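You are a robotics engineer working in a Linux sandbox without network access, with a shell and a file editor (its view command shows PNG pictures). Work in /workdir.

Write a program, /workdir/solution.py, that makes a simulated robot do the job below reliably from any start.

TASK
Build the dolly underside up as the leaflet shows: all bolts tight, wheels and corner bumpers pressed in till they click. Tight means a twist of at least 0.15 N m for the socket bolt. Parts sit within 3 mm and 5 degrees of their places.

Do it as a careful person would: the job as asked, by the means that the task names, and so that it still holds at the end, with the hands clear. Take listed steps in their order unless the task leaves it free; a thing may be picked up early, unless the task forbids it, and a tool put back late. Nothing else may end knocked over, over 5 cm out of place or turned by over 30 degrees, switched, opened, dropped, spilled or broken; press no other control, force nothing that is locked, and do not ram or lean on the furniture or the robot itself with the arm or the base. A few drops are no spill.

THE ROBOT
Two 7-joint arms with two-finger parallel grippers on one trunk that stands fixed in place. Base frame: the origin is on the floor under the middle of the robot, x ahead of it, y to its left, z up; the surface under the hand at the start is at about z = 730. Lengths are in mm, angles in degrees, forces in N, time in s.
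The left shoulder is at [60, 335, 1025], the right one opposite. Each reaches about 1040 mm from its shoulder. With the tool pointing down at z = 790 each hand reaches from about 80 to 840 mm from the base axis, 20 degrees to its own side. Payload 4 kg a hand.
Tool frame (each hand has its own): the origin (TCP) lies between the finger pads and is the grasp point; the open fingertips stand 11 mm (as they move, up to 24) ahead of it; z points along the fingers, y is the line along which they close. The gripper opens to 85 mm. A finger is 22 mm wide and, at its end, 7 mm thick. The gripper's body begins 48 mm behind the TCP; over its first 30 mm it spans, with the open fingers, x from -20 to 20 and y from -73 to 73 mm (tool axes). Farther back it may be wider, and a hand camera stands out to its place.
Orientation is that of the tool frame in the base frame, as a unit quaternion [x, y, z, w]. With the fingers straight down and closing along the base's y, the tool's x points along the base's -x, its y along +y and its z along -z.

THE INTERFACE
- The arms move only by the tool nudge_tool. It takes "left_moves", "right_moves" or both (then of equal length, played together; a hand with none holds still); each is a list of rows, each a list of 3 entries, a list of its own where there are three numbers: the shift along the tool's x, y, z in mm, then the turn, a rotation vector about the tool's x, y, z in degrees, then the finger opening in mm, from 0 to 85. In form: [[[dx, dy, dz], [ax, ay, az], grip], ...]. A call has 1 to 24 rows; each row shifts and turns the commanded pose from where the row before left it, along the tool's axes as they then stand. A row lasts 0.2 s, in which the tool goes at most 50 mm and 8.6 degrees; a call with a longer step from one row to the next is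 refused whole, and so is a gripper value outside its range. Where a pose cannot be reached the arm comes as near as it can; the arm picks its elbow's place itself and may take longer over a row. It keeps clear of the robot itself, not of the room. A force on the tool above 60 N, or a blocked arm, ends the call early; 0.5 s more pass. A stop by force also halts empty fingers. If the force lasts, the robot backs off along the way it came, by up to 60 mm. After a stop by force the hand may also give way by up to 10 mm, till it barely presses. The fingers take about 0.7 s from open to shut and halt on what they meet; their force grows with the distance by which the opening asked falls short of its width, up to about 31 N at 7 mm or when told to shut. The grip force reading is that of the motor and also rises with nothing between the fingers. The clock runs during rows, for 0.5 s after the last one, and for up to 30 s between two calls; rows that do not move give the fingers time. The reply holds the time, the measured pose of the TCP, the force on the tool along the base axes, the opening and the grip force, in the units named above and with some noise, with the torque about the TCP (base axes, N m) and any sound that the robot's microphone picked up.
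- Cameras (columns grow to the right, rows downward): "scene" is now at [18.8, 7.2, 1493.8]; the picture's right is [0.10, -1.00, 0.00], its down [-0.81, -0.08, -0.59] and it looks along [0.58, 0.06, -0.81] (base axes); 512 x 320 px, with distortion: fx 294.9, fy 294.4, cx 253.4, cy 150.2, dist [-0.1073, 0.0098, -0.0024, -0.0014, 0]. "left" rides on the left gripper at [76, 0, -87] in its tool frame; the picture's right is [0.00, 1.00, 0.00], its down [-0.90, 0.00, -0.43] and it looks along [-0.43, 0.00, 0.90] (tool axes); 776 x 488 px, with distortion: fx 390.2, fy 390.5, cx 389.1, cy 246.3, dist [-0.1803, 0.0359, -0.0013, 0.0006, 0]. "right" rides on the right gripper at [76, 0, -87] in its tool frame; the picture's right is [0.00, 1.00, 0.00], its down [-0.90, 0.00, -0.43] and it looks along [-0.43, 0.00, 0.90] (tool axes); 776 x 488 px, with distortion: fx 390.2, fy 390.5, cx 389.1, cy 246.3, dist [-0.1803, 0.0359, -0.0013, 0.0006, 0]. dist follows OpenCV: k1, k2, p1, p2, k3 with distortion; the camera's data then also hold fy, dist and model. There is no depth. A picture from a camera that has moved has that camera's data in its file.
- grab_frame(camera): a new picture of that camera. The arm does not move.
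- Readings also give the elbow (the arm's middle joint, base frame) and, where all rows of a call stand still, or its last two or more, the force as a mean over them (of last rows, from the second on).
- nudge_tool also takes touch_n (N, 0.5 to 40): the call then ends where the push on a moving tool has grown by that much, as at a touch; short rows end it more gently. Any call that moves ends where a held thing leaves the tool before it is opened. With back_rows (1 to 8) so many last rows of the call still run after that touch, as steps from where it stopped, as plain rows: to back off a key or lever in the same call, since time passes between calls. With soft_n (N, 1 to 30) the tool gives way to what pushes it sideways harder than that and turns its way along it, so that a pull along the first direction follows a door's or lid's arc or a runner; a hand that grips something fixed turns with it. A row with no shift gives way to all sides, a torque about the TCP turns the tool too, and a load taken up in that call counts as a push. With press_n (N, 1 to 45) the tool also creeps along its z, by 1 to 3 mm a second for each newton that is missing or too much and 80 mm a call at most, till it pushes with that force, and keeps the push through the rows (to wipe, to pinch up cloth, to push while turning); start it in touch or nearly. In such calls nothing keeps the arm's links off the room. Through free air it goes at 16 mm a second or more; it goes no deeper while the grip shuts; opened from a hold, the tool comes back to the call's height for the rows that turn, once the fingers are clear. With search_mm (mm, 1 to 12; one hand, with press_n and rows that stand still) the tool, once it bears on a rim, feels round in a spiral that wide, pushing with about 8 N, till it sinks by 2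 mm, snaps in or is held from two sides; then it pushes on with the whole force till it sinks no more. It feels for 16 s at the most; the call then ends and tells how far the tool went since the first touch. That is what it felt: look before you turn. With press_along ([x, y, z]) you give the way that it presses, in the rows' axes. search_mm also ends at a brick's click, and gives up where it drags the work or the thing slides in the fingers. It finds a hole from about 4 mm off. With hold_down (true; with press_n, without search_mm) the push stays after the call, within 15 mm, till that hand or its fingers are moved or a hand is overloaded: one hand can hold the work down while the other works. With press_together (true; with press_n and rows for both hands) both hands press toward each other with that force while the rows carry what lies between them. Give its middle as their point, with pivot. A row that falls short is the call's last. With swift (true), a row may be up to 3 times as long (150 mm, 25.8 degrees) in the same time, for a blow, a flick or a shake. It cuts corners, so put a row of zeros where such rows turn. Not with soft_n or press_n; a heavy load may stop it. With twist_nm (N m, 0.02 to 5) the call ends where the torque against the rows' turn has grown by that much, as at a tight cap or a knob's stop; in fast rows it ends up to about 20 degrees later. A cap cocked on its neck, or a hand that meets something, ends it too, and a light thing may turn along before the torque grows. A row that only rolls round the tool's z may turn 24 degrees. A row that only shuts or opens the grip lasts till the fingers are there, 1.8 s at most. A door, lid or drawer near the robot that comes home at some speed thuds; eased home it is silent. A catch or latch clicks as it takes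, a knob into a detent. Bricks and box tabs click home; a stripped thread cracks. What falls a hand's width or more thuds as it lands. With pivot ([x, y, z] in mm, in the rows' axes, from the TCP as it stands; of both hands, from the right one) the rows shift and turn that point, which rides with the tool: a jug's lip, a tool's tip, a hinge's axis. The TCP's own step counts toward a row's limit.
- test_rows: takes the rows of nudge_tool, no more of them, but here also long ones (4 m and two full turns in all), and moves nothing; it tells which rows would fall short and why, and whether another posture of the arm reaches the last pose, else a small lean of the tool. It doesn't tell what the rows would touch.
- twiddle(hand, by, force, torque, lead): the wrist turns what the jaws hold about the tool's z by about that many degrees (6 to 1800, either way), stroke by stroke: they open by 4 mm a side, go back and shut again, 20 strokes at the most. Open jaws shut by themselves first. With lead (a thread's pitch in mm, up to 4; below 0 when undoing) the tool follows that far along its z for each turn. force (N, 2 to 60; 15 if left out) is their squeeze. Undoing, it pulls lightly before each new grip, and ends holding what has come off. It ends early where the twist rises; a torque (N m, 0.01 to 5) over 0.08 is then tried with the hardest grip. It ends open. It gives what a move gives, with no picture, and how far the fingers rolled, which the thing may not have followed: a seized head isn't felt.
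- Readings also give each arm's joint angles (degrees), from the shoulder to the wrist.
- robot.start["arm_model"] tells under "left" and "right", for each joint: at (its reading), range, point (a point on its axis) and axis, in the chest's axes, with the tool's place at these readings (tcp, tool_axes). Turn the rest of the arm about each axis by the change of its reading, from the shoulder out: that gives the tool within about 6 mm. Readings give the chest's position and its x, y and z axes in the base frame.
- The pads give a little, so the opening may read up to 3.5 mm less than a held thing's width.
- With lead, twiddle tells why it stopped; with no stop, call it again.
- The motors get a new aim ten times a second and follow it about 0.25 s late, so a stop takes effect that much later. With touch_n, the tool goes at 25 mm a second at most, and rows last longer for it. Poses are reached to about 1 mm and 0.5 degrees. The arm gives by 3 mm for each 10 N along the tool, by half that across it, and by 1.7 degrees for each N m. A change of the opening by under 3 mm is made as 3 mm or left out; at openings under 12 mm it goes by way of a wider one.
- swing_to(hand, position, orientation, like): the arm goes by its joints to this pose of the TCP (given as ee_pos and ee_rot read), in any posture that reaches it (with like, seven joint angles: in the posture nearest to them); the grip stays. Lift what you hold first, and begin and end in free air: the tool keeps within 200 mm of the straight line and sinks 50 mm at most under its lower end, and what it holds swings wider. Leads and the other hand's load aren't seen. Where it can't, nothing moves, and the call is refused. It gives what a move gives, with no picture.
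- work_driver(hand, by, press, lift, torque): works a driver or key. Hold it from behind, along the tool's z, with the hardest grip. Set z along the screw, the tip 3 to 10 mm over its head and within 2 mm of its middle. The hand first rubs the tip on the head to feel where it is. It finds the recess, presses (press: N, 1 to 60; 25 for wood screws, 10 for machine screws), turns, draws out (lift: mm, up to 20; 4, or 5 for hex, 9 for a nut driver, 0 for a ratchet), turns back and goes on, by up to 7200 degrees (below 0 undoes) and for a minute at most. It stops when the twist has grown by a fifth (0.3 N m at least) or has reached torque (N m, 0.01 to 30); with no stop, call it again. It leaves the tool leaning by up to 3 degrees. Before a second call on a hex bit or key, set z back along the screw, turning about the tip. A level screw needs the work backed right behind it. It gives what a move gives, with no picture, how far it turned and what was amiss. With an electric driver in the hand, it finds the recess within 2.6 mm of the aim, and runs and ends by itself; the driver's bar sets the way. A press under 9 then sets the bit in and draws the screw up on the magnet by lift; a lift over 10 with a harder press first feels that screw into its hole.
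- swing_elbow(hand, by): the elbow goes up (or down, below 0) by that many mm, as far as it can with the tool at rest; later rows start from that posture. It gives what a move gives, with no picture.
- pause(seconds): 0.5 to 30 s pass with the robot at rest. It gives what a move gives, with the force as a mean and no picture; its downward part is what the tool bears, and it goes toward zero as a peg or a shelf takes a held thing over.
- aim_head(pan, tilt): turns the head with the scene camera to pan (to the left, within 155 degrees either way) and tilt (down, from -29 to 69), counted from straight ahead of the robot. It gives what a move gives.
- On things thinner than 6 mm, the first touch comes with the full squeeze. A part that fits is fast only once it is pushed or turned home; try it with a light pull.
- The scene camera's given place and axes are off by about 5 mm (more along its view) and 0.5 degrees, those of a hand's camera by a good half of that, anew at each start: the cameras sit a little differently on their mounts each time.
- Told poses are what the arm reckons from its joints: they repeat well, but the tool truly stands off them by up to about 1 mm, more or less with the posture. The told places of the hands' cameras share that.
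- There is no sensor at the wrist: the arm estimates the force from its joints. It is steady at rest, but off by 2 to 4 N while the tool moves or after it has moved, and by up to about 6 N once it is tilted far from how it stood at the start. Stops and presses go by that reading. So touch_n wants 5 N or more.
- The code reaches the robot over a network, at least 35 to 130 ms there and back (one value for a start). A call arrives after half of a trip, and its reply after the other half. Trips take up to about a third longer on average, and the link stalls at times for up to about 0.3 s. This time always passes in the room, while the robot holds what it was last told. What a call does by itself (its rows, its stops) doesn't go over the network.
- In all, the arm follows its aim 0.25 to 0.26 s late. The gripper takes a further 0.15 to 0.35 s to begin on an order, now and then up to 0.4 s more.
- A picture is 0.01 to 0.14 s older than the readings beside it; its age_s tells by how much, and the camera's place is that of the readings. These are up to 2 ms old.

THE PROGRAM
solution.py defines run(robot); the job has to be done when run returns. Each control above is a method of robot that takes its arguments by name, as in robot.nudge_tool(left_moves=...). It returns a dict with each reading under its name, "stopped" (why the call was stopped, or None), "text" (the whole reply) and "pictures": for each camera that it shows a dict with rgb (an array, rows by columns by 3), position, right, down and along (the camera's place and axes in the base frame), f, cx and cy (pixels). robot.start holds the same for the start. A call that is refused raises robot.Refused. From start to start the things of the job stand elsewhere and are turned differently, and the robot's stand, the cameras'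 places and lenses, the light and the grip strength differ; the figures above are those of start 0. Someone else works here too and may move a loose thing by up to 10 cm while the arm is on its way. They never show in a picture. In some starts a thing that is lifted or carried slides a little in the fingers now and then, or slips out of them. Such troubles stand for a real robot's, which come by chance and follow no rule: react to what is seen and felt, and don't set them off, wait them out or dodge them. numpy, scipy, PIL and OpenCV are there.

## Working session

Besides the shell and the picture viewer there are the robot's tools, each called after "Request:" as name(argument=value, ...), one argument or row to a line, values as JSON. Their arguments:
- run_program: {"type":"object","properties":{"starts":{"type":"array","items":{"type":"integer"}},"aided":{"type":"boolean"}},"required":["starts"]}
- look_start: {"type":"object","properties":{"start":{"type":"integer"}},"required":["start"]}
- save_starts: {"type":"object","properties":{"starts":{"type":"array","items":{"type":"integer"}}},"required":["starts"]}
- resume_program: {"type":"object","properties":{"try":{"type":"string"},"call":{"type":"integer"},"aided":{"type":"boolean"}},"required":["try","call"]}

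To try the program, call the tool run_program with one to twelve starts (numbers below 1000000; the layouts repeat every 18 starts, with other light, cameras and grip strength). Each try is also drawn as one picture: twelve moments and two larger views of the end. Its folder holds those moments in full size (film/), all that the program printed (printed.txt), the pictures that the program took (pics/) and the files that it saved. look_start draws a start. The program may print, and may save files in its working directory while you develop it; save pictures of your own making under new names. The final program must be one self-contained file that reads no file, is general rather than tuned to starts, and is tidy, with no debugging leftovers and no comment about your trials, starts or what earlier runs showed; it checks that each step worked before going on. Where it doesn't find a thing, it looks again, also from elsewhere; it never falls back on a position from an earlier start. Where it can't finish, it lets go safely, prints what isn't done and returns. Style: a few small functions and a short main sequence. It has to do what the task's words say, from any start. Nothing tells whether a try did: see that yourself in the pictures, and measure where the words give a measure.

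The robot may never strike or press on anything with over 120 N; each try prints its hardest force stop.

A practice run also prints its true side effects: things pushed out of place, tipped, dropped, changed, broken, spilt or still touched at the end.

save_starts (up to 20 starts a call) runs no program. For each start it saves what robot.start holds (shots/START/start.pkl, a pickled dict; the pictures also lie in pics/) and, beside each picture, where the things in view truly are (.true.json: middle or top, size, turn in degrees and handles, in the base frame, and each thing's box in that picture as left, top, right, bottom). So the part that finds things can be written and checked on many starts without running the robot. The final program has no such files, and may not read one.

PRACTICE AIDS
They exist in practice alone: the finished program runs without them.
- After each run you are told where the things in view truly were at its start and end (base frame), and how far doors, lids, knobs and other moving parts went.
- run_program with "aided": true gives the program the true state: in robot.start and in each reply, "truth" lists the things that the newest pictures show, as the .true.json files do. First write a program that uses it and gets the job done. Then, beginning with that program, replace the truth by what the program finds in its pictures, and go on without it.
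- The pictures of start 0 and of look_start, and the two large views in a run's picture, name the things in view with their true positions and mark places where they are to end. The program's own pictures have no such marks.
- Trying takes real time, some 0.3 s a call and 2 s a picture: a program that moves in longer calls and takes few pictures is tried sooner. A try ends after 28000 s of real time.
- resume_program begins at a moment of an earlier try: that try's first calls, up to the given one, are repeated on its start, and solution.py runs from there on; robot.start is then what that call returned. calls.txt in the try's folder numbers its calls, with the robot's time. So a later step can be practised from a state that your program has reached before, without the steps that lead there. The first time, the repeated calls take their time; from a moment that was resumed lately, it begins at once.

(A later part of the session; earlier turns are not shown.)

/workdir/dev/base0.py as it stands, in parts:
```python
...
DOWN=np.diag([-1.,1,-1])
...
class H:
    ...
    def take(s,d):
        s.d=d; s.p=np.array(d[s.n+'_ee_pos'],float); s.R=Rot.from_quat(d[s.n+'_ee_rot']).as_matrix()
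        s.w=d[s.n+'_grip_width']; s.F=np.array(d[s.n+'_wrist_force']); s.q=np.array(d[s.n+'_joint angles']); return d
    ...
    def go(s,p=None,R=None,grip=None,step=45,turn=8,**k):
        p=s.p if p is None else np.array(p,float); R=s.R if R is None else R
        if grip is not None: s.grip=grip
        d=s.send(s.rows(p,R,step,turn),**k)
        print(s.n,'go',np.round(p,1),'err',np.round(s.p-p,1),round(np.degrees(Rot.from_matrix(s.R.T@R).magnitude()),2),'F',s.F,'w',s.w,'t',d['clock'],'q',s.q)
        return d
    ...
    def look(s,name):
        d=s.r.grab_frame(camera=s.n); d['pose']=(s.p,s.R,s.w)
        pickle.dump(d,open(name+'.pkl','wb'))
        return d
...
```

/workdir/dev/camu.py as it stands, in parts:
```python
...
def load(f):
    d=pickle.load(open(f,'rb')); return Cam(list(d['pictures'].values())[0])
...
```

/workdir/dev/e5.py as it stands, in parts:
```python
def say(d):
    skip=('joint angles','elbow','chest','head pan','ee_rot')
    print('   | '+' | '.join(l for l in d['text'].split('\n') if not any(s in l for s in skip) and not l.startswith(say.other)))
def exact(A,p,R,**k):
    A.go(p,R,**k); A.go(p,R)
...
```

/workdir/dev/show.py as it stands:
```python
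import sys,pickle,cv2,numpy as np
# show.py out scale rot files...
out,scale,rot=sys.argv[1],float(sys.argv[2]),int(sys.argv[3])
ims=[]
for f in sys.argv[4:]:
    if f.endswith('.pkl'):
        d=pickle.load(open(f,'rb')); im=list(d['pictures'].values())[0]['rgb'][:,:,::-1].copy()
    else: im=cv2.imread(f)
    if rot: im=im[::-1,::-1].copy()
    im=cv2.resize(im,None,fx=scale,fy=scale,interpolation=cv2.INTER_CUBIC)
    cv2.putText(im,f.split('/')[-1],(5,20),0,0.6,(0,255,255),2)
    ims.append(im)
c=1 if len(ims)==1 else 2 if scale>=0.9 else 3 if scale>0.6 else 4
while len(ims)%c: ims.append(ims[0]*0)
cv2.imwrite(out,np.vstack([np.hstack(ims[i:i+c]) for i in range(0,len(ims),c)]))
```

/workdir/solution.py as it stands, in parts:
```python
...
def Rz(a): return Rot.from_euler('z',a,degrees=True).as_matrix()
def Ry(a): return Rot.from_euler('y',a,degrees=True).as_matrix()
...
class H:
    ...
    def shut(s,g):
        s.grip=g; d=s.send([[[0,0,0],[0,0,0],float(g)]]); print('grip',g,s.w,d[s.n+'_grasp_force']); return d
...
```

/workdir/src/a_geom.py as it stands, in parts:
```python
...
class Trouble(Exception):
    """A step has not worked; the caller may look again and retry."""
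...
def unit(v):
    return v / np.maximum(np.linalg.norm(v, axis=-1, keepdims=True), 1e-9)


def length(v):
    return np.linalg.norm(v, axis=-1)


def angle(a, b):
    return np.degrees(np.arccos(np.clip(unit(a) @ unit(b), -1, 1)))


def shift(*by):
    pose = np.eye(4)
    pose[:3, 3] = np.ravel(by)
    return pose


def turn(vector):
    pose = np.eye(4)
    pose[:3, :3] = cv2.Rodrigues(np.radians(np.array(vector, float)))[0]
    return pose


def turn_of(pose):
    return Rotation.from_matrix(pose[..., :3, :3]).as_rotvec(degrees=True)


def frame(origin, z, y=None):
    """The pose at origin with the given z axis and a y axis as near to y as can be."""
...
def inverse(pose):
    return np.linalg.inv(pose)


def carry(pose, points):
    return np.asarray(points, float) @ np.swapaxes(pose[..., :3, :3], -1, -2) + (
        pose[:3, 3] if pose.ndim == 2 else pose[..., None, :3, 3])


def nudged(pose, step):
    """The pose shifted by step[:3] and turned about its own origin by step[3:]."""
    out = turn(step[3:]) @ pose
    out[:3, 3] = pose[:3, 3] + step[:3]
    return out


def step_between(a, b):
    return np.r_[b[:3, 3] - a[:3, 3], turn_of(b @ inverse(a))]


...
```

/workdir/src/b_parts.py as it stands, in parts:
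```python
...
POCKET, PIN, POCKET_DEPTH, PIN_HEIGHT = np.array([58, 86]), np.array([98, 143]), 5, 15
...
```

View /workdir/view/a.png

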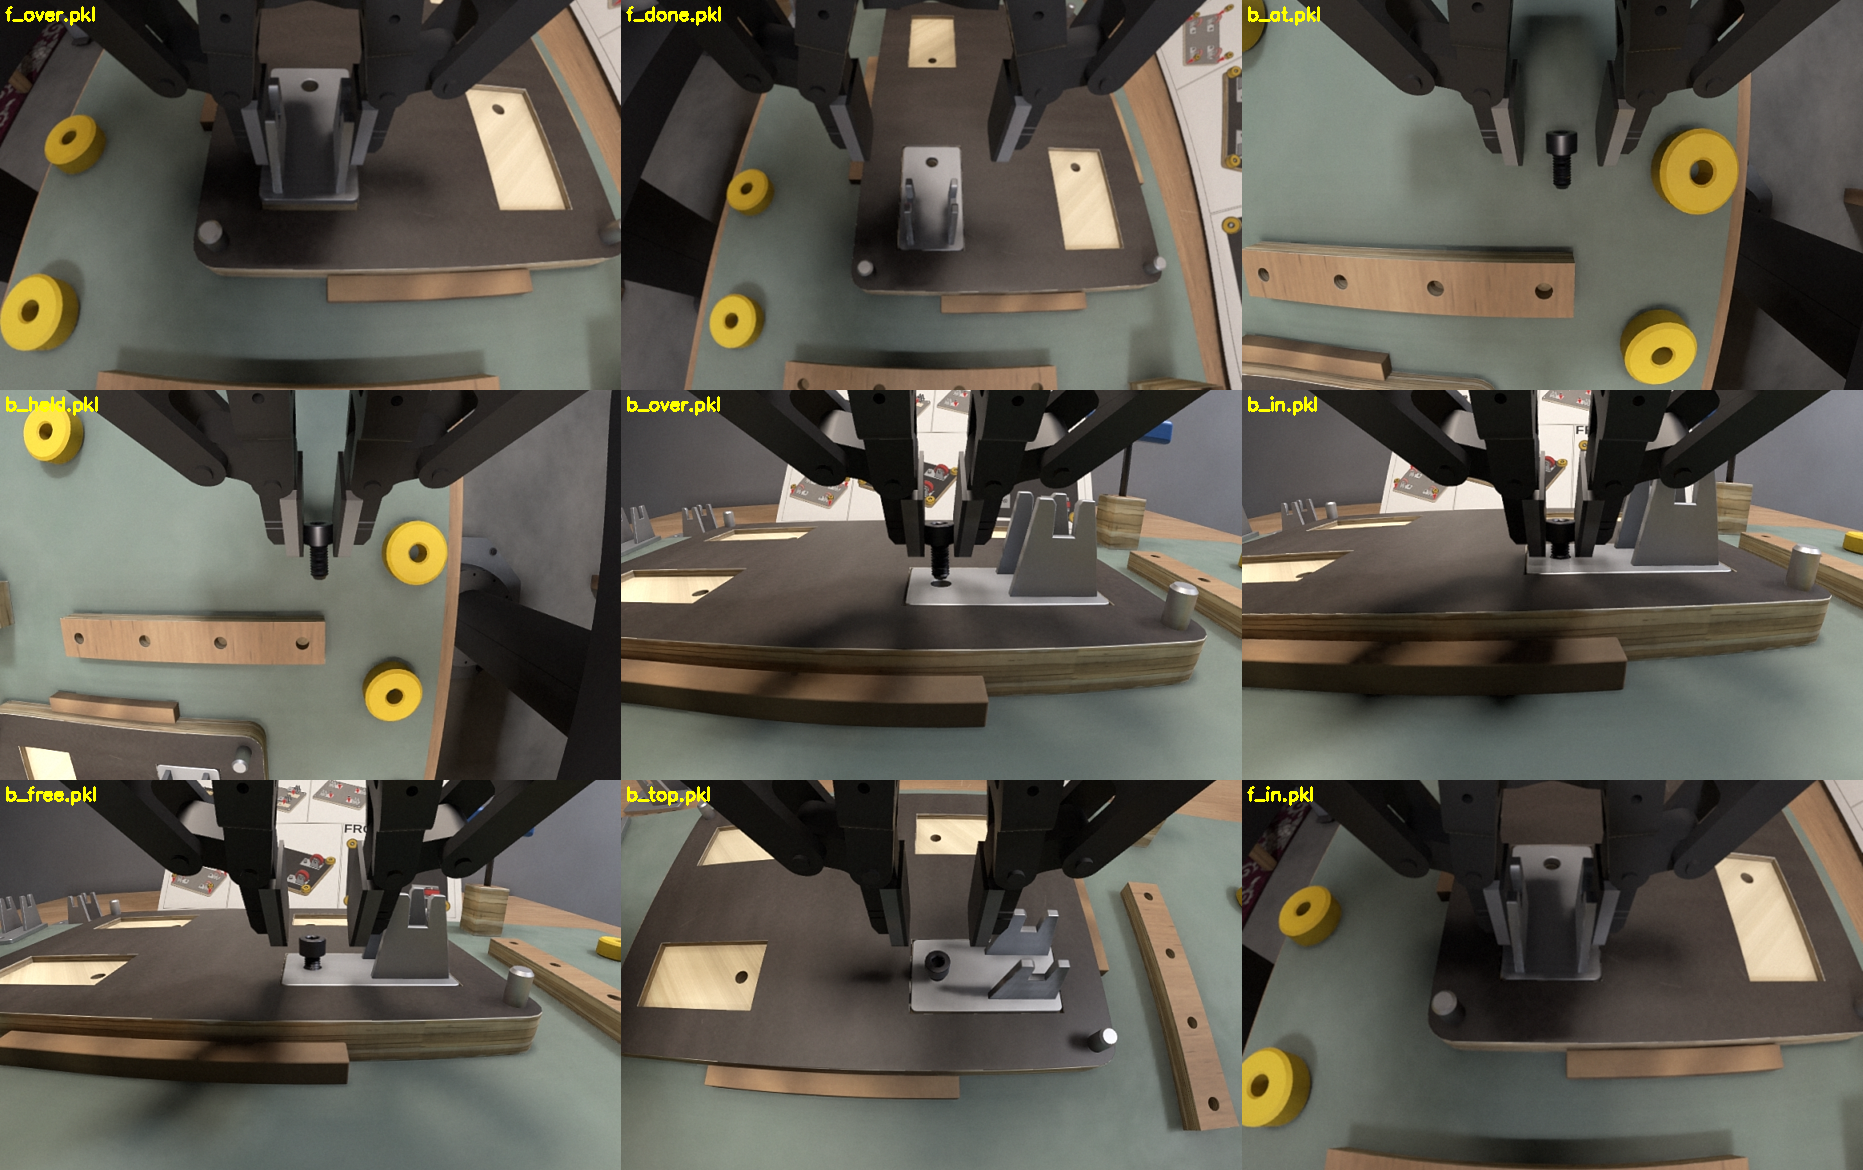

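```bash
cd /workdir; tail -3 runs/008_start0/calls.txt; python3 - <<'E'
s=open('dev/e5.py').read(); s=s[:s.index('def run')]
open('dev/base1.py','w').write(open('dev/base0.py').read()+s)
E
cat > dev/e6.py <<'E'
def run(robot):
    robot.start=robot.pause(seconds=.5)
    L=H(robot,'left'); R=H(robot,'right'); say.other='left'
    hole=np.array([527.5,-8.2,760])
    R.grip=25
    exact(R,hole+[0,0,8.3+24],DOWN); R.look('t0')
    for i in range(4):
        d=R.take(robot.twiddle(hand='right',by=1800,force=20,torque=0.25,lead=1.25)); say(d); R.look(f't{i+1}')
        if d['stopped']: break
    R.grip=25
    R.go(hole+[0,0,70],R.R); R.look('t9')
E
cat dev/base1.py dev/e6.py > solution.py
```

```text
37 74.3 s grab_frame
38 76.5 s nudge_tool
39 76.6 s grab_frame
```

Request:
resume_program(
  try="runs/008_start0",
  call=38,
)

```text
start 0: the program ran to its end; ended at 260 s after 12 calls; force stops 0; side effects: none; picture: runs/009_start0/film.png
truly, at the start (base frame, mm): castor fork middle [415.0, 92.0, 764.0], turned 24.0 degrees; castor fork middle [373.0, 207.0, 764.0], turned -92.0 degrees; castor fork middle [680.0, 336.0, 764.0], turned -165.0 degrees; castor fork middle [773.0, 322.0, 752.0], turned 87.0 degrees; socket bolt middle [510.0, -406.0, 741.0], turned -141.0 degrees; castor wheel middle [692.0, 465.0, 759.0], turned 12.0 degrees; corner bumper middle [385.0, -217.0, 750.0], turned 158.0 degrees; socket bolt middle [503.0, -329.0, 747.0], turned 99.0 degrees; castor wheel middle [518.0, 484.0, 759.0], turned 113.0 degrees; corner bumper middle [382.0, -31.0, 750.0], turned -9.0 degrees; socket bolt middle [399.0, -311.0, 747.0], turned 3.0 degrees; castor wheel middle [449.0, 289.0, 759.0], turned 3.0 degrees; corner bumper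 middle [608.0, -296.0, 750.0], turned 159.0 degrees; socket bolt middle [443.0, -220.0, 747.0], turned 39.0 degrees; castor wheel middle [374.0, 294.0, 759.0], turned -54.0 degrees; corner bumper middle [394.0, -130.0, 750.0], turned 83.0 degrees
truly, at the end (base frame, mm): castor fork middle [528.0, -35.0, 777.0], turned 90.0 degrees; castor fork middle [373.0, 207.0, 764.0], turned -92.0 degrees; castor fork middle [680.0, 336.0, 764.0], turned -165.0 degrees; castor fork middle [773.0, 322.0, 752.0], turned 87.0 degrees; socket bolt middle [510.0, -406.0, 741.0], turned -145.0 degrees; castor wheel middle [692.0, 465.0, 759.0], turned 12.0 degrees; corner bumper middle [385.0, -217.0, 750.0], turned 158.0 degrees; socket bolt middle [504.0, -329.0, 747.0], turned 99.0 degrees; castor wheel middle [518.0, 484.0, 759.0], turned 113.0 degrees; corner bumper middle [382.0, -31.0, 750.0], turned -9.0 degrees; socket bolt middle [399.0, -311.0, 747.0], turned 3.0 degrees; castor wheel middle [449.0, 289.0, 759.0], turned 3.0 degrees; corner bumper middle [608.0, -296.0, 750.0], turned 159.0 degrees; socket bolt middle [528.0, -8.0, 756.0], turned 146.0 degrees; castor wheel middle [374.0, 294.0, 759.0], turned -54.0 degrees; corner bumper middle [394.0, -130.0, 750.0], turned 83.0 degrees
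right go [527.5  -8.2 792.3] err [0.1 0.9 0.9] 0.16 F [-0.1  1.1  0. ] w 24.8 t 78.5 q [ 11.1  60.1 -48.7  77.1  46.8  63.6 114. ]
right go [527.5  -8.2 792.3] err [ 0.  -0.6 -1. ] 0.16 F [ 0.2  0.1 -0.5] w 24.8 t 79.4 q [ 10.9  60.2 -48.7  77.4  46.8  63.3 113.9]
   | clock: 143.9 | right_ee_pos: [527.5, -9.0, 790.9] | right_wrist_force: [0.1, -0.5, 0.1] | right_mean force: [0.08, -0.52, 0.0] | right_torque: [0.07, 0.19, 0.1] | right_grip_width: 19.4 | right_grasp_force: 0.1 | fingers rolled: 1030.0 | strokes: 6
   | clock: 215.2 | right_ee_pos: [528.0, -8.7, 789.5] | right_wrist_force: [-0.6, 1.3, 0.6] | right_mean force: [-0.62, 1.24, 0.33] | right_torque: [-0.17, 0.02, 0.13] | right_grip_width: 18.7 | right_grasp_force: 0.0 | fingers rolled: 930.0 | strokes: 6
   | clock: 258.4 | right_ee_pos: [527.4, -8.5, 789.5] | right_wrist_force: [1.1, 1.4, 1.2] | right_mean force: [0.95, 1.29, 1.2] | right_torque: [-0.11, 0.25, 0.02] | right_grip_width: 18.4 | right_grasp_force: 0.0 | fingers rolled: 192.0 | strokes: 5 | stopped: the twist at the wrist rose to the torque asked for
right go [527.5  -8.2 830. ] err [-0.4 -0.2  0.1] 0.0 F [ 0.5 -0.1  1.1] w 25.2 t 259.9 q [ 37.4  45.9   5.5  78.5  -4.9  54.9 -46.6]
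```

```bash
cd /workdir/runs/009*; python3 ../../dev/show.py ../../view/a.png 0.8 1 t?.pkl
```

```text
(no output)
```

```bash
cd /workdir; cat runs/009_start0/calls.txt | tail -13; cat > dev/e7.py <<'E'
def run(robot):
    robot.start=robot.pause(seconds=.5)
    L=H(robot,'left'); R=H(robot,'right'); say.other='right'
    R.go([480,-150,900],Rz(-90)@DOWN); R.go([450,-350,1000],DOWN)
    # wheel: camera low at the pick
    w=np.array([449,289.3,759]); hin=np.array([0,0,13.]); Rg=DOWN@Ry(-35); c=w-Rg@hin
    L.go(c+[0,0,120],DOWN,grip=70); L.go(c+[0,0,50],Rg); L.look('w_pre'); exact(L,c,Rg); L.shut(0); L.look('w_at'); L.go(c+[0,0,70],Rg); L.look('w_held')
    seat=np.array([527.7,-55.2,790]); Rp=Rz(180.2)@DOWN@Ry(55); c=seat-Rp@hin
    L.go([480,150,870],Rz(90)@DOWN); L.go([500,50,870],Rz(180)@DOWN@Ry(20)); L.go(c+[0,0,60],Rp); L.look('w_over0'); exact(L,c+[0,0,25],Rp); L.look('w_over')
    L.go(c+[0,0,8],Rp,step=5,touch_n=6); say(L.d); L.look('w_touch')
    L.go(c+[0,0,-8],Rp,step=2,touch_n=35); say(L.d); L.look('w_in')
    L.shut(70); say(L.d); L.go(L.p-Rp[:,2]*50); L.look('w_done'); L.go([520,200,950],Rz(90)@DOWN)
    say.other='left'
    b=np.array([382,-31,750.]); c=b+[0,0,16]
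    R.go(c+[0,0,100],DOWN,grip=55); exact(R,c,DOWN); R.shut(0); R.go(c+[0,0,50]); R.look('p_held')
    pin=np.array([585.4-98+.4,50.7-143-.3,760]); c=pin+[0,0,8+16]
    R.go(c+[0,0,35]); exact(R,c+[0,0,19],DOWN); R.look('p_over')
    R.go(c+[0,0,0],DOWN,step=5,touch_n=6); say(R.d); R.look('p_touch')
    R.go(c+[0,0,-8],DOWN,step=2,touch_n=35); say(R.d); R.look('p_in')
    R.shut(55); R.go(c+[0,0,70]); R.look('p_done')
E
cat dev/base1.py dev/e7.py > solution.py
```

```text
38 76.5 s nudge_tool
39 77.6 s pause
40 78.5 s nudge_tool
41 79.4 s nudge_tool
42 79.6 s grab_frame
43 143.9 s twiddle
44 144.0 s grab_frame
45 215.2 s twiddle
46 215.3 s grab_frame
47 258.4 s twiddle
48 258.5 s grab_frame
49 259.9 s nudge_tool
50 260.0 s grab_frame
```

Request:
resume_program(
  try="runs/008_start0",
  call=38,
)

```text
start 0: the program ran to its end; ended at 135 s after 44 calls; force stops 0; side effects: none; picture: runs/010_start0/film.png
truly, at the start (base frame, mm): castor fork middle [415.0, 92.0, 764.0], turned 24.0 degrees; castor fork middle [373.0, 207.0, 764.0], turned -92.0 degrees; castor fork middle [680.0, 336.0, 764.0], turned -165.0 degrees; castor fork middle [773.0, 322.0, 752.0], turned 87.0 degrees; socket bolt middle [510.0, -406.0, 741.0], turned -141.0 degrees; castor wheel middle [692.0, 465.0, 759.0], turned 12.0 degrees; corner bumper middle [385.0, -217.0, 750.0], turned 158.0 degrees; socket bolt middle [503.0, -329.0, 747.0], turned 99.0 degrees; castor wheel middle [518.0, 484.0, 759.0], turned 113.0 degrees; corner bumper middle [382.0, -31.0, 750.0], turned -9.0 degrees; socket bolt middle [399.0, -311.0, 747.0], turned 3.0 degrees; castor wheel middle [449.0, 289.0, 759.0], turned 3.0 degrees; corner bumper middle [608.0, -296.0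, 750.0], turned 159.0 degrees; socket bolt middle [443.0, -220.0, 747.0], turned 39.0 degrees; castor wheel middle [374.0, 294.0, 759.0], turned -54.0 degrees; corner bumper middle [394.0, -130.0, 750.0], turned 83.0 degrees
truly, at the end (base frame, mm): castor fork middle [528.0, -35.0, 777.0], turned 90.0 degrees; castor fork middle [373.0, 207.0, 764.0], turned -92.0 degrees; castor fork middle [680.0, 336.0, 764.0], turned -165.0 degrees; castor fork middle [773.0, 322.0, 752.0], turned 87.0 degrees; socket bolt middle [510.0, -406.0, 741.0], turned -145.0 degrees; castor wheel middle [692.0, 465.0, 759.0], turned 12.0 degrees; corner bumper middle [385.0, -217.0, 750.0], turned 158.0 degrees; socket bolt middle [504.0, -329.0, 747.0], turned 99.0 degrees; castor wheel middle [518.0, 484.0, 759.0], turned 113.0 degrees; corner bumper middle [488.0, -93.0, 769.0], turned -11.0 degrees; socket bolt middle [399.0, -311.0, 747.0], turned 3.0 degrees; castor wheel middle [449.0, 289.0, 759.0], turned 3.0 degrees; corner bumper middle [608.0, -296.0, 750.0], turned 159.0 degrees; socket bolt middle [528.0, -8.0, 763.0], turned 157.0 degrees; castor wheel middle [374.0, 294.0, 759.0], turned -54.0 degrees; corner bumper middle [394.0, -130.0, 750.0], turned 83.0 degrees
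left go [478.6 -56.2 837.2] err [ -2.5   1.4 -18.2] 1.62 F [ 1.7 -1.6 -2.6] w 70.9 t 112.8 q [  37.2   62.5  -46.5  110.8  111.2   86.1 -147.8]
left go [520. 200. 950.] err [-0.1 -1.2  1. ] 0.33 F [1.  0.  0.4] w 70.9 t 117.0 q [-23.6  56.  -85.6  86.7  55.7  87.9  28.6]
right go [382. -31. 866.] err [ 0.7 -0.2 -0.5] 0.38 F [-1.1  0.3 -0.7] w 54.7 t 119.3 q [ 10.3  41.  -51.6 101.7  38.3  56.7 102.5]
right go [382. -31. 766.] err [-0.2  0.4 -0.4] 0.34 F [-0.3  0.7  0.7] w 54.7 t 120.6 q [ 15.4  49.9 -42.6 106.5  48.2  43.5  94.8]
right go [382. -31. 766.] err [0.3 0.2 0.4] 0.23 F [-1.   1.2  0. ] w 54.7 t 121.4 q [ 15.7  49.8 -42.5 106.3  48.2  44.   94.7]
grip 0 32.4 30.8
right go [382. -31. 816.] err [-0.4 -0.5 -0.1] 0.0 F [ 1.   0.6 -1. ] w 32.4 t 124.3 q [ 12.9  45.2 -47.2 104.7  42.9  50.1  98.8]
right go [487.8 -92.6 819. ] err [ 0.1  0.2 -0.2] 0.23 F [-0.7  0.9  0.1] w 32.4 t 125.7 q [  1.3  49.8 -47.8  94.   42.8  56.4 115.9]
right go [487.8 -92.6 803. ] err [ 0.3  0.5 -0.3] 0.57 F [-0.6  0.5  3. ] w 32.4 t 126.5 q [  1.5  51.1 -46.8  95.1  44.3  53.9 115.4]
right go [487.8 -92.6 803. ] err [ 0.3 -0.1  0.4] 0.26 F [-0.4  0.7  1.8] w 32.4 t 127.4 q [  1.9  50.9 -46.5  94.9  44.2  54.3 114.8]
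STOP stopped in row 3 (right hand): the force on the tool changed by as much as was asked; the commanded pose now lies on the row's line, as far along as the tool got
right go [487.8 -92.6 784. ] err [ 0.3  0.1 12.2] 0.26 F [-0.7 -0.7  0.4] w 32.4 t 128.8 q [  2.2  51.5 -46.   95.1  44.7  53.5 114.4]
   | clock: 128.8 | right_ee_pos: [488.1, -92.5, 796.2] | right_wrist_force: [-0.7, -0.7, 0.4] | right_torque: [0.02, -0.1, 0.07] | right_grip_width: 32.4 | right_grasp_force: 30.4 | right joints allow a turn about the tool's z of: [360.0, -70.0] | stopped in row 3 (right hand): the force on the tool changed by as much as was asked; the commanded pose now lies on the row's line, as far along as the tool got
right go [487.8 -92.6 776. ] err [0.9 0.3 8.6] 0.62 F [-1.4 -0.6 17.6] w 35.3 t 131.8 q [  2.4  52.2 -45.   96.2  46.1  51.2 113.3]
   | clock: 131.8 | right_ee_pos: [488.7, -92.3, 784.6] | right_wrist_force: [-1.4, -0.6, 17.6] | right_torque: [-0.16, 0.24, 0.03] | right_grip_width: 35.3 | right_grasp_force: 31.0 | right joints allow a turn about the tool's z of: [360.0, -80.0]
grip 55 55.1 0.1
right go [487.8 -92.6 854. ] err [ 0.  -0.6 -7.9] 0.34 F [ 0.3  0.  -0.4] w 55.1 t 135.2 q [ 1.000e-01  4.730e+01 -4.940e+01  9.330e+01  4.070e+01  5.880e+01
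  1.176e+02]
```

```bash
cd /workdir/runs/010*; cut -c1-420 printed.txt | grep -v "^right go\|^left go" ; python3 ../../dev/show.py ../../view/a.png 0.61 1 w_pre.pkl w_at.pkl w_over0.pkl w_over.pkl w_touch.pkl w_in.pkl w_done.pkl p_over.pkl p_done.pkl
```

```text
grip 0 0.0 24.4
 -9.710e+01]
STOP stopped in row 4 (left hand): the force on the tool changed by as much as was asked; the commanded pose now lies on the row's line, as far along as the tool got
   | clock: 106.5 | left_ee_pos: [518.2, -55.7, 810.4] | left_wrist_force: [1.7, -1.3, -3.0] | left_torque: [0.09, 0.04, 0.09] | left_grip_width: 0.0 | left_grasp_force: 24.8 | left joints allow a turn about the tool's z of: [330.0, -50.0] | stopped in row 4 (left hand): the force on the tool changed by as much as was asked; the commanded pose now lies on the row's line, as far along as the tool got
   | clock: 109.5 | left_ee_pos: [519.2, -56.0, 809.4] | left_wrist_force: [-1.1, 3.8, 27.1] | left_torque: [0.05, 0.2, 0.38] | left_grip_width: 0.0 | left_grasp_force: 24.5 | left joints allow a turn about the tool's z of: [340.0, -50.0]
grip 70 70.9 0.0
   | clock: 111.8 | left_ee_pos: [519.6, -56.1, 808.5] | left_wrist_force: [1.7, -0.7, -2.5] | left_mean force: [1.43, -0.53, -1.27] | left_torque: [0.0, 0.11, 0.14] | left_grip_width: 70.9 | left_grasp_force: 0.0 | left joints allow a turn about the tool's z of: [330.0, -50.0]
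grip 0 32.4 30.8
STOP stopped in row 3 (right hand): the force on the tool changed by as much as was asked; the commanded pose now lies on the row's line, as far along as the tool got
   | clock: 128.8 | right_ee_pos: [488.1, -92.5, 796.2] | right_wrist_force: [-0.7, -0.7, 0.4] | right_torque: [0.02, -0.1, 0.07] | right_grip_width: 32.4 | right_grasp_force: 30.4 | right joints allow a turn about the tool's z of: [360.0, -70.0] | stopped in row 3 (right hand): the force on the tool changed by as much as was asked; the commanded pose now lies on the row's line, as far along as the tool got
   | clock: 131.8 | right_ee_pos: [488.7, -92.3, 784.6] | right_wrist_force: [-1.4, -0.6, 17.6] | right_torque: [-0.16, 0.24, 0.03] | right_grip_width: 35.3 | right_grasp_force: 31.0 | right joints allow a turn about the tool's z of: [360.0, -80.0]
grip 55 55.1 0.1
  1.176e+02]
```

View /workdir/view/a.png

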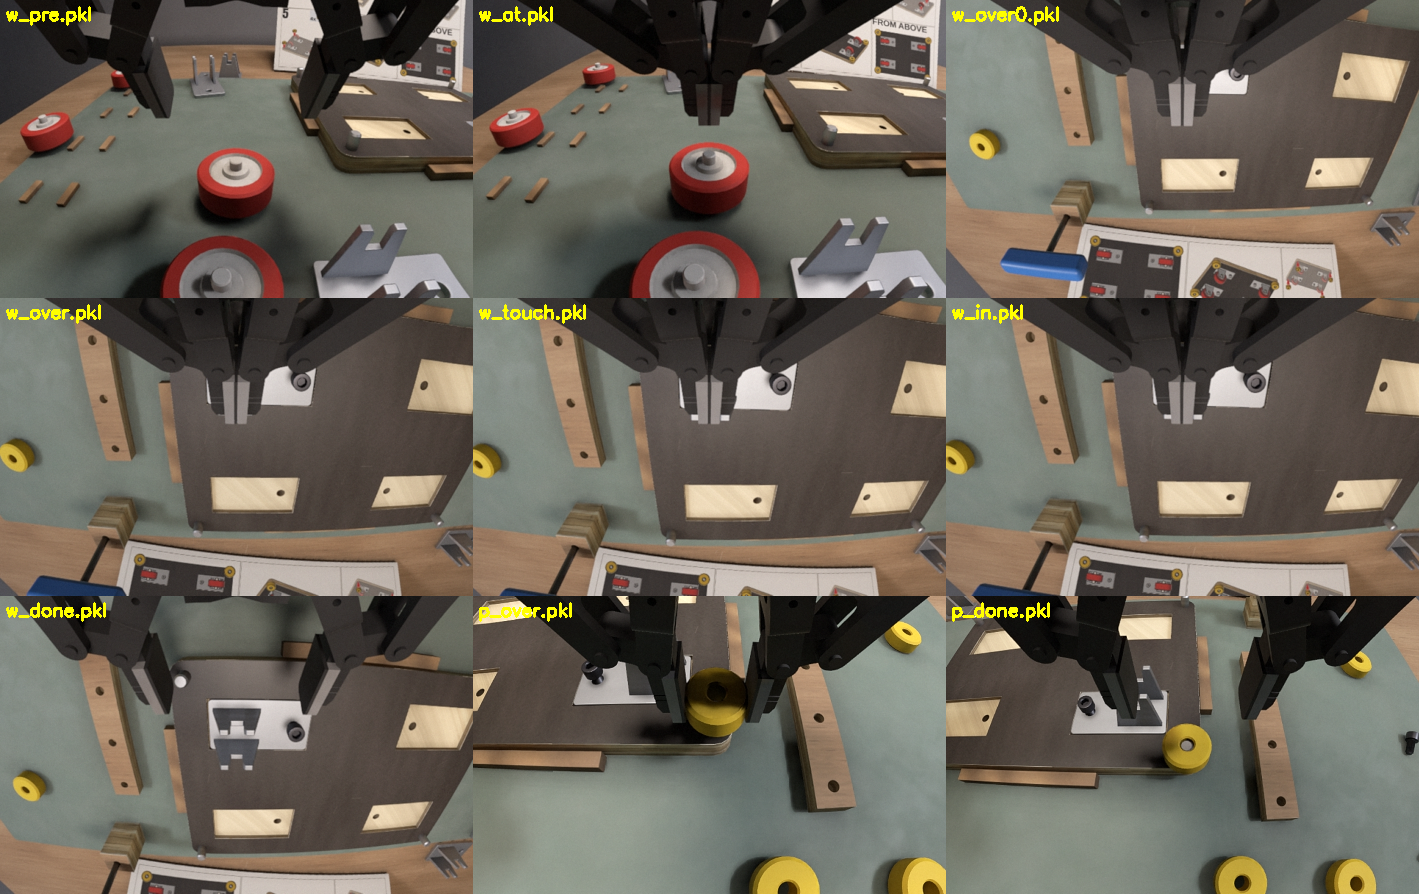

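```bash
cd /workdir/runs/010*; grep "^left go" printed.txt | head -8 | cut -c1-200
```

```text
left go [441.5 289.3 889.6] err [ 0.9 -0.4 -0.6] 0.36 F [ 2.7 -0.1 -1.5] w 70.6 t 85.8 q [-23.3  27.6 -40.6 110.9  23.6  49.6 150.5]
left go [441.5 289.3 819.6] err [ 0.2 -0.1  7.1] 3.92 F [ 1.1 -1.8 -2.2] w 70.6 t 90.5 q [-37.9  65.7 -85.9 144.8 109.3  78.3  66.7]
left go [441.5 289.3 769.6] err [-0.   0.  54.8] 4.05 F [ 0.9 -3.  -2.2] w 70.6 t 91.5 q [-37.9  66.7 -86.2 144.9 109.6  79.2  66.9]
left go [441.5 289.3 769.6] err [ 2.1  0.  50.9] 4.05 F [ 0.  -2.1 -2.7] w 70.6 t 92.3 q [-37.6  68.4 -86.2 144.8 110.3  80.7  67.2]
left go [441.5 289.3 839.6] err [  2.6  -0.1 -16.5] 3.43 F [-0.2 -1.9 -2.8] w 0.0 t 94.9 q [-37.4  68.  -86.3 145.  110.6  80.9  66.7]
left go [480. 150. 870.] err [ 0.4 -0.8  0.6] 0.23 F [ 2.2  0.4 -1.1] w 0.0 t 98.2 q [-17.6  65.7 -87.6  97.6  66.2  84.8  11.9]
left go [500.  50. 870.] err [ 0.6 -0.1  0.7] 0.47 F [-0.7 -1.2 -1.4] w 0.0 t 101.2 q [ 1.000e-01  5.230e+01 -6.920e+01  1.029e+02  7.580e+01  6.640e+01
left go [517.1 -55.2 857.5] err [-0.9  0.8  0.6] 0.53 F [ 1.6 -0.8 -2.2] w 0.0 t 102.8 q [  32.1   58.1  -48.   108.   110.8   81.8 -139.7]
```

```bash
cd /workdir; cat >> src/b_parts.py <<'E'


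def fingertip(opening):
    """How far the fingertips stand ahead of the TCP."""
    return 57.2 * np.sqrt(1 - ((opening / 2 - 5) / 57.2) ** 2) - 32.9


def chain(start, end, radius, count):
    return np.c_[np.linspace(start, end, count), np.full(count, radius)]


def hand_balls(opening):
    """Balls (x, y, z, radius) that fill the fingers, gripper, cameras and wrist, in the tool frame."""
    y, tip = opening / 2, fingertip(opening)
    knuckle = (52 + opening / 25, -64 - opening / 4)
    side = [chain((x, y + 3.5, tip - 3.5), (x, y + 3.5, tip - 34), 3.5, 7) for x in (-7.5, -2.5, 2.5, 7.5)]
    side += [chain((x, y + 8, tip - 9), (x, y + 8, tip - 36), 5, 5) for x in (-3, 3)]
    for x in (-7, 7):
        side += [chain((x, y + 20, tip - 48), (x, *knuckle), 10, 5),
                 chain((1.5 * x, y + 7, tip - 46), (1.5 * x, 15, -72), 9, 5)]
    side += [chain((0, 22, -68), (0, 24, -90), 21, 2), chain((35, 30, -150), (52, 30, -150), 18, 2)]
    side = np.vstack(side)
    return np.vstack([side, side * (1, -1, 1, 1), [(0, 0, -68, 21), (52, 0, -150, 18), (80, 0, -95, 23)],
                      chain((0, 0, -118), (0, 0, -330), 43, 7)])
E
cat > src/c_view.py <<'E'


# ---------------------------------------------------------------- pictures

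OPPONENT = np.array([[1 / 3, 1 / 3, 1 / 3], [-0.8, 1.6, -0.8], [0.8, 0, -0.8]], np.float32)


def sample(image, pixels):
    pixels = pixels.astype(np.float32)
    return cv2.remap(image, pixels[..., 0], pixels[..., 1], cv2.INTER_CUBIC, borderMode=cv2.BORDER_REPLICATE)


class View:
    """A picture with its camera's pose and, from a hand camera, the hand that stands in the way."""

    def __init__(self, picture, arm=None):
        self.rgb = picture['rgb']
        self.told = self.pose = frame(picture['position'], picture['along'], picture['down'])
        self.matrix = np.array([[picture['f'], 0, picture['cx']], [0, picture['fy'], picture['cy']], [0, 0, 1]])
        self.dist = np.array(picture['dist'], float)
        colours = self.rgb.astype(np.float32) @ OPPONENT.T
        self.colours = np.dstack([cv2.GaussianBlur(colours[..., 0], (0, 0), 0.6),
                                  cv2.GaussianBlur(colours[..., 1:], (0, 0), 1.0)])
        self.free = np.zeros(self.rgb.shape[:2], np.uint8)
        self.free[3:-3, 3:-3] = 1
        if arm:
            self.pose = self.told @ arm.lens_error
            self.tool = self.told @ inverse(arm.lens)
            self.opening = arm.opening
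            for *centre, radius in hand_balls(arm.opening):
                centre = carry(self.tool, centre)
                if (centre - self.eye) @ self.pose[:3, 2] > 50:
                    spot = self.pixels(centre).astype(int).tolist()
                    cv2.circle(self.free, spot, int((radius + 1.2) / self.grain(centre)) + 1, 0, -1)

    @property
    def eye(self):
        return self.pose[:3, 3]

    def grain(self, point):
        """The size of a pixel at that point."""
        return length(point - self.eye) / self.matrix[0, 0]

    def pixels(self, points):
        local = (points - self.eye) @ self.pose[:3, :3]
        x, y = (local[..., i] / np.maximum(local[..., 2], 1) for i in (0, 1))
        square = np.minimum(x * x + y * y, 3)
        k1, k2, p1, p2, k3 = self.dist
        bend = 1 + square * (k1 + square * (k2 + square * k3))
        bent = np.stack([x * bend + 2 * p1 * x * y + p2 * (square + 2 * x * x),
                         y * bend + 2 * p2 * x * y + p1 * (square + 2 * y * y)], -1)
        return bent * np.diag(self.matrix)[:2] + self.matrix[:2, 2]

    def on_level(self, pixels, height):
        flat = cv2.undistortPointsIter(np.array(pixels, float).reshape(-1, 1, 2), self.matrix, self.dist,
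                                       None, None, (cv2.TERM_CRITERIA_COUNT, 20, 0))[:, 0]
        rays = np.c_[flat, np.ones(len(flat))] @ self.pose[:3, :3].T
        points = self.eye + rays * (height - self.eye[2]) / np.minimum(rays[:, 2:], -0.05)
        return points.reshape(np.shape(pixels)[:-1] + (3,))

    def shows(self, pixels):
        u, v = np.moveaxis(np.clip(pixels, 0, np.array(self.free.shape[::-1]) - 1).astype(int), -1, 0)
        return self.free[v, u] > 0
E
cat > src/d_arm.py <<'E'


# ---------------------------------------------------------------- arms

DOWN = turn(180 * Y)
SWIVELS = np.arange(-30, 81, 2.5)


def spin(axis, angles):
    return Rotation.from_rotvec(np.reshape(angles, (-1, 1)) * axis).as_matrix().reshape(np.shape(angles) + (3, 3))


def wrap(degrees):
    return (degrees + 180) % 360 - 180


def glide(start, end, extra_turn=0, pivot=(0, 0, 0)):
    """Poses from start to end: the pivot goes straight while the tool leans over and rolls evenly."""
    axis = np.cross(start[:3, 2], end[:3, 2])
    lean = unit(axis) * angle(start[:3, 2], end[:3, 2])
    roll = turn_of(inverse(turn(lean) @ start) @ end)[2] + extra_turn
    first, last = carry(start, pivot), carry(end, pivot)
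    poses = []
    for share in np.linspace(0, 1, 2 + int(max(length(last - first) / 40, length(lean) / 12, abs(roll) / 15)))[1:]:
        pose = turn(lean * share) @ start @ turn(Z * roll * share)
        pose[:3, 3] = first + (last - first) * share - pose[:3, :3] @ pivot
        poses.append(pose)
    return poses


class Arm:
    """One arm with its gripper and camera."""

    def __init__(self, robot, side):
        self.robot, self.side, self.sign = robot, side, 1 if side == 'left' else -1
        model = robot.start['arm_model'][side]
        joints = np.array(model['point'] + [model['tcp']]) + robot.start['chest position']
        self.shoulder, self.links = joints[1], length(np.diff(joints[1::2], axis=0))
        self.limits = np.array(model['range'])
        self.note(robot.start)
        self.aim, self.grip = self.pose, min(self.opening, 85)
        self.lens = inverse(self.pose) @ View(robot.start['pictures'][side]).told
        self.lens_error = np.eye(4)

    def note(self, reply):
        self.pose = shift(reply[self.side + '_ee_pos'])
        self.pose[:3, :3] = Rotation.from_quat(reply[self.side + '_ee_rot']).as_matrix()
        self.opening = reply[self.side + '_grip_width']
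        self.force = np.array(reply[self.side + '_wrist_force'])
        self.joints = np.array(reply[self.side + '_joint angles'])
        return reply

    def look(self):
        return View(self.robot.grab_frame(camera=self.side)['pictures'][self.side], self)

    def postures(self, poses, swivels=SWIVELS):
        """Joint angles that reach each pose, for every swivel of the elbow and both bends of the wrist."""
        upper, fore, hand = self.links
        poses = np.asarray(poses)[..., None, :, :]
        wrist = poses[..., :3, 3] - hand * poses[..., :3, 2] - self.shoulder
        span = length(wrist)[..., None].clip(upper - fore + 1, upper + fore - 0.01)
        ahead = unit(wrist)
        left = unit(np.cross(Z, ahead))
        swivel = np.radians(swivels)[:, None]
        along = (upper ** 2 - fore ** 2 + span ** 2) / (2 * span)
        elbow = along * ahead + np.sqrt(upper ** 2 - along ** 2) * (
            np.cos(swivel) * np.cross(ahead, left) + np.sin(swivel) * self.sign * left)
        link, angles = np.eye(3), []
        for direction in (elbow, ahead * span - elbow, poses[..., :3, 2]):
            local = np.einsum('...ji,...j->...i', link, unit(direction))
            angles += [np.arctan2(local[..., 1], local[..., 0]), np.arccos(local[..., 2].clip(-1, 1))]
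            link = link @ spin(Z, angles[-2]) @ spin(Y, angles[-1])
        local = np.einsum('...ji,...j->...i', link, -poses[..., :3, 0])
        joints = np.degrees(np.stack(angles + [np.arctan2(local[..., 1], local[..., 0])], -1))
        joints = joints * (-self.sign, 1, self.sign, 1, self.sign, 1, self.sign)
        return wrap(np.concatenate([joints, joints * (1, 1, 1, 1, 1, -1, 1) + (0, 0, 0, 0, 180, 0, 180)], -2))

    def leeway(self, joints):
        """How many degrees a posture keeps from the joints' ends and from a straight elbow."""
        gaps = np.minimum(joints - self.limits[:, 0], self.limits[:, 1] - joints) * (1, 1, 1, 1.5, 1, 1.5, 0.7)
        return np.minimum(gaps.min(-1), joints[..., 3] - 10)

    def rows(self, poses, start, stride=45):
        rows = []
        for pose in poses:
            step = inverse(start) @ pose
            count = int(np.ceil(max(length(step[:3, 3]) / stride, length(turn_of(step)) / 8.4, 1e-6)))
            part = turn_of(step) / count
            rows += [[(turn(-i * part)[:3, :3] @ step[:3, 3] / count).tolist(), part.tolist(), float(self.grip)]
                     for i in range(count)]
            start = pose
        return rows

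    def nudge(self, rows, **options):
        return self.note(self.robot.nudge_tool(**{self.side + '_moves': rows}, **options))

    def follow(self, poses, stride=45):
        rows = self.rows(poses, self.aim, stride)
        for first in range(0, len(rows), 24):
            reply = self.nudge(rows[first:first + 24])
            if reply['stopped']:
                self.aim = self.pose
                raise Trouble(reply['stopped'])
        self.aim = nudged(poses[-1], step_between(poses[-1], self.pose) / 2)
E
cat > dev/e8.py <<'E'


import pickle
def match_deck(view,centre,reach,grain):
    ticks=np.arange(-reach-200,reach+200,grain)
    grid=np.stack([*np.meshgrid(centre[0]+ticks,centre[1]+ticks,indexing='ij'),np.full((len(ticks),)*2,centre[2])],-1)
    flat=cv2.remap(np.log(view.colours[...,0]+15),view.pixels(grid).astype(np.float32),None,cv2.INTER_LINEAR,borderMode=cv2.BORDER_REPLICATE)
    local=np.stack(np.meshgrid(*[np.arange(-200,200.1,grain)]*2,indexing='ij'),-1); best=(-1,)
    for yaw in range(-90,90,3):
        p=abs(local@turn(Z*yaw)[:2,:2]); pocket=(abs(p-POCKET)<(22,41)).all(-1); face=(p<(106,150)).all(-1)
        t=(pocket-pocket.sum()/face.sum())*face
        s=cv2.matchTemplate(flat,t.astype(np.float32),cv2.TM_CCORR)/(t*t).sum(); i,j=np.unravel_index(s.argmax(),s.shape)
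        if s[i,j]>best[0]: best=(s[i,j],shift(grid[i,j]+(200,200,0))@turn(Z*yaw))
    return best
def run(robot):
    arms=[Arm(robot,s) for s in ('left','right')]; out={'start':robot.start,'views':[]}
    def shot(a,tag):
        p=robot.grab_frame(camera=a.side)['pictures'][a.side]; out['views'].append((tag,a.side,p,a.opening,a.pose,a.joints))
        q=a.postures(a.pose); k=abs(q-a.joints).sum(1).argmin(); print(tag,a.side,a.joints,np.round(q[k]-a.joints),SWIVELS[k%len(SWIVELS)],np.round(step_between(a.aim,a.pose)*2,1))
    def go(a,T): a.follow(glide(a.aim,T)); a.note(robot.pause(seconds=.5))
    for a in arms: go(a,shift(400,a.sign*480,1030)@DOWN)
    out['scene']=robot.grab_frame(camera='scene')['pictures']['scene']
    s,D=match_deck(View(out['scene']),(600,0,760),300,4); print(s,D[:3,3],turn_of(D))
    c=D[:3,3]*(1,1,0)
    for a in arms:
        for i,(x,y,z,yaw,lean) in enumerate([(-170,340,1030,0,0),(-30,340,1030,0,-12),(-150,40,1000,0,0),(-50,0,900,0,-20),(0,-40,930,90,10),(-10,0,950,165,0)]):
            go(a,shift(c+(x,y*a.sign,z))@turn(Z*yaw*a.sign)@DOWN@turn(Y*lean)); shot(a,i)
        a.follow(glide(a.aim,shift(c+(-100,200*a.sign,1000))@turn(Z*80*a.sign)@DOWN)+glide(shift(c+(-100,200*a.sign,1000))@turn(Z*80*a.sign)@DOWN,shift(400,a.sign*480,1030)@DOWN))
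    pickle.dump(out,open('survey.pkl','wb'))
E
cat src/*.py dev/e8.py > solution.py; cat > dev/t2.py <<'E'
exec(open('/workdir/solution.py').read())
for s in range(18):
    d=pickle.load(open(f'shots/{s}/start.pkl','rb'))
    sc,D=match_deck(View(d['pictures']['scene']),(600,0,760),300,4); print(s,round(sc,2),D[:3,3],turn_of(D)[2].round(),end='; ')
class R: start=d
for side in ('left','right'):
    a=Arm(R,side); q=a.postures(a.pose); k=abs(q-a.joints).sum(1).argmin(); print(a.joints,q[k].round(1),SWIVELS[k],a.links)
    v=View(d['pictures'][side],a); im=v.rgb[:,:,::-1].copy(); im[v.free==0,2]+=80; cv2.imwrite(f'view/{side}.png',im)
E
python3 dev/t2.py
```

```text
0 0.77 [584.  48. 760.] 0.0; 1 0.82 [672. 116. 760.] 0.0; 2 0.79 [688. 108. 760.] 0.0; 3 0.66 [544.  -8. 760.] 0.0; 4 0.79 [532. 152. 760.] 0.0; 5 0.74 [540.   0. 760.] 0.0; 6 0.71 [624.   4. 760.] 0.0; 7 0.75 [540.  92. 760.] 0.0; 8 0.75 [640. 116. 760.] 0.0; 9 0.74 [692. 104. 760.] 0.0; 10 0.77 [636.  52. 760.] 0.0; 11 0.75 [488.  96. 760.] 0.0; 12 0.77 [476. 100. 760.] 0.0; 13 0.82 [576. 100. 760.] 0.0; 14 0.71 [532.  60. 760.] 0.0; 15 0.77 [528. 104. 760.] 0.0; 16 0.76 [484. 116. 760.] 0.0; 17 0.76 [532.   8. 760.] 0.0; [  8.1  22.3 -31.9  82.6  11.8  78.5 139.6] [  7.3  21.9 -34.   83.1  12.3  78.7 138.2] 15.0 [420.7913616  314.44905788 309.50001616]
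[-36.   30.6 -74.7  81.3  29.4  89.7 143.6] [-36.6  28.4 -74.3  82.3  27.3  89.3 144.1] 37.5 [420.83492013 314.42946745 309.50054927]
```

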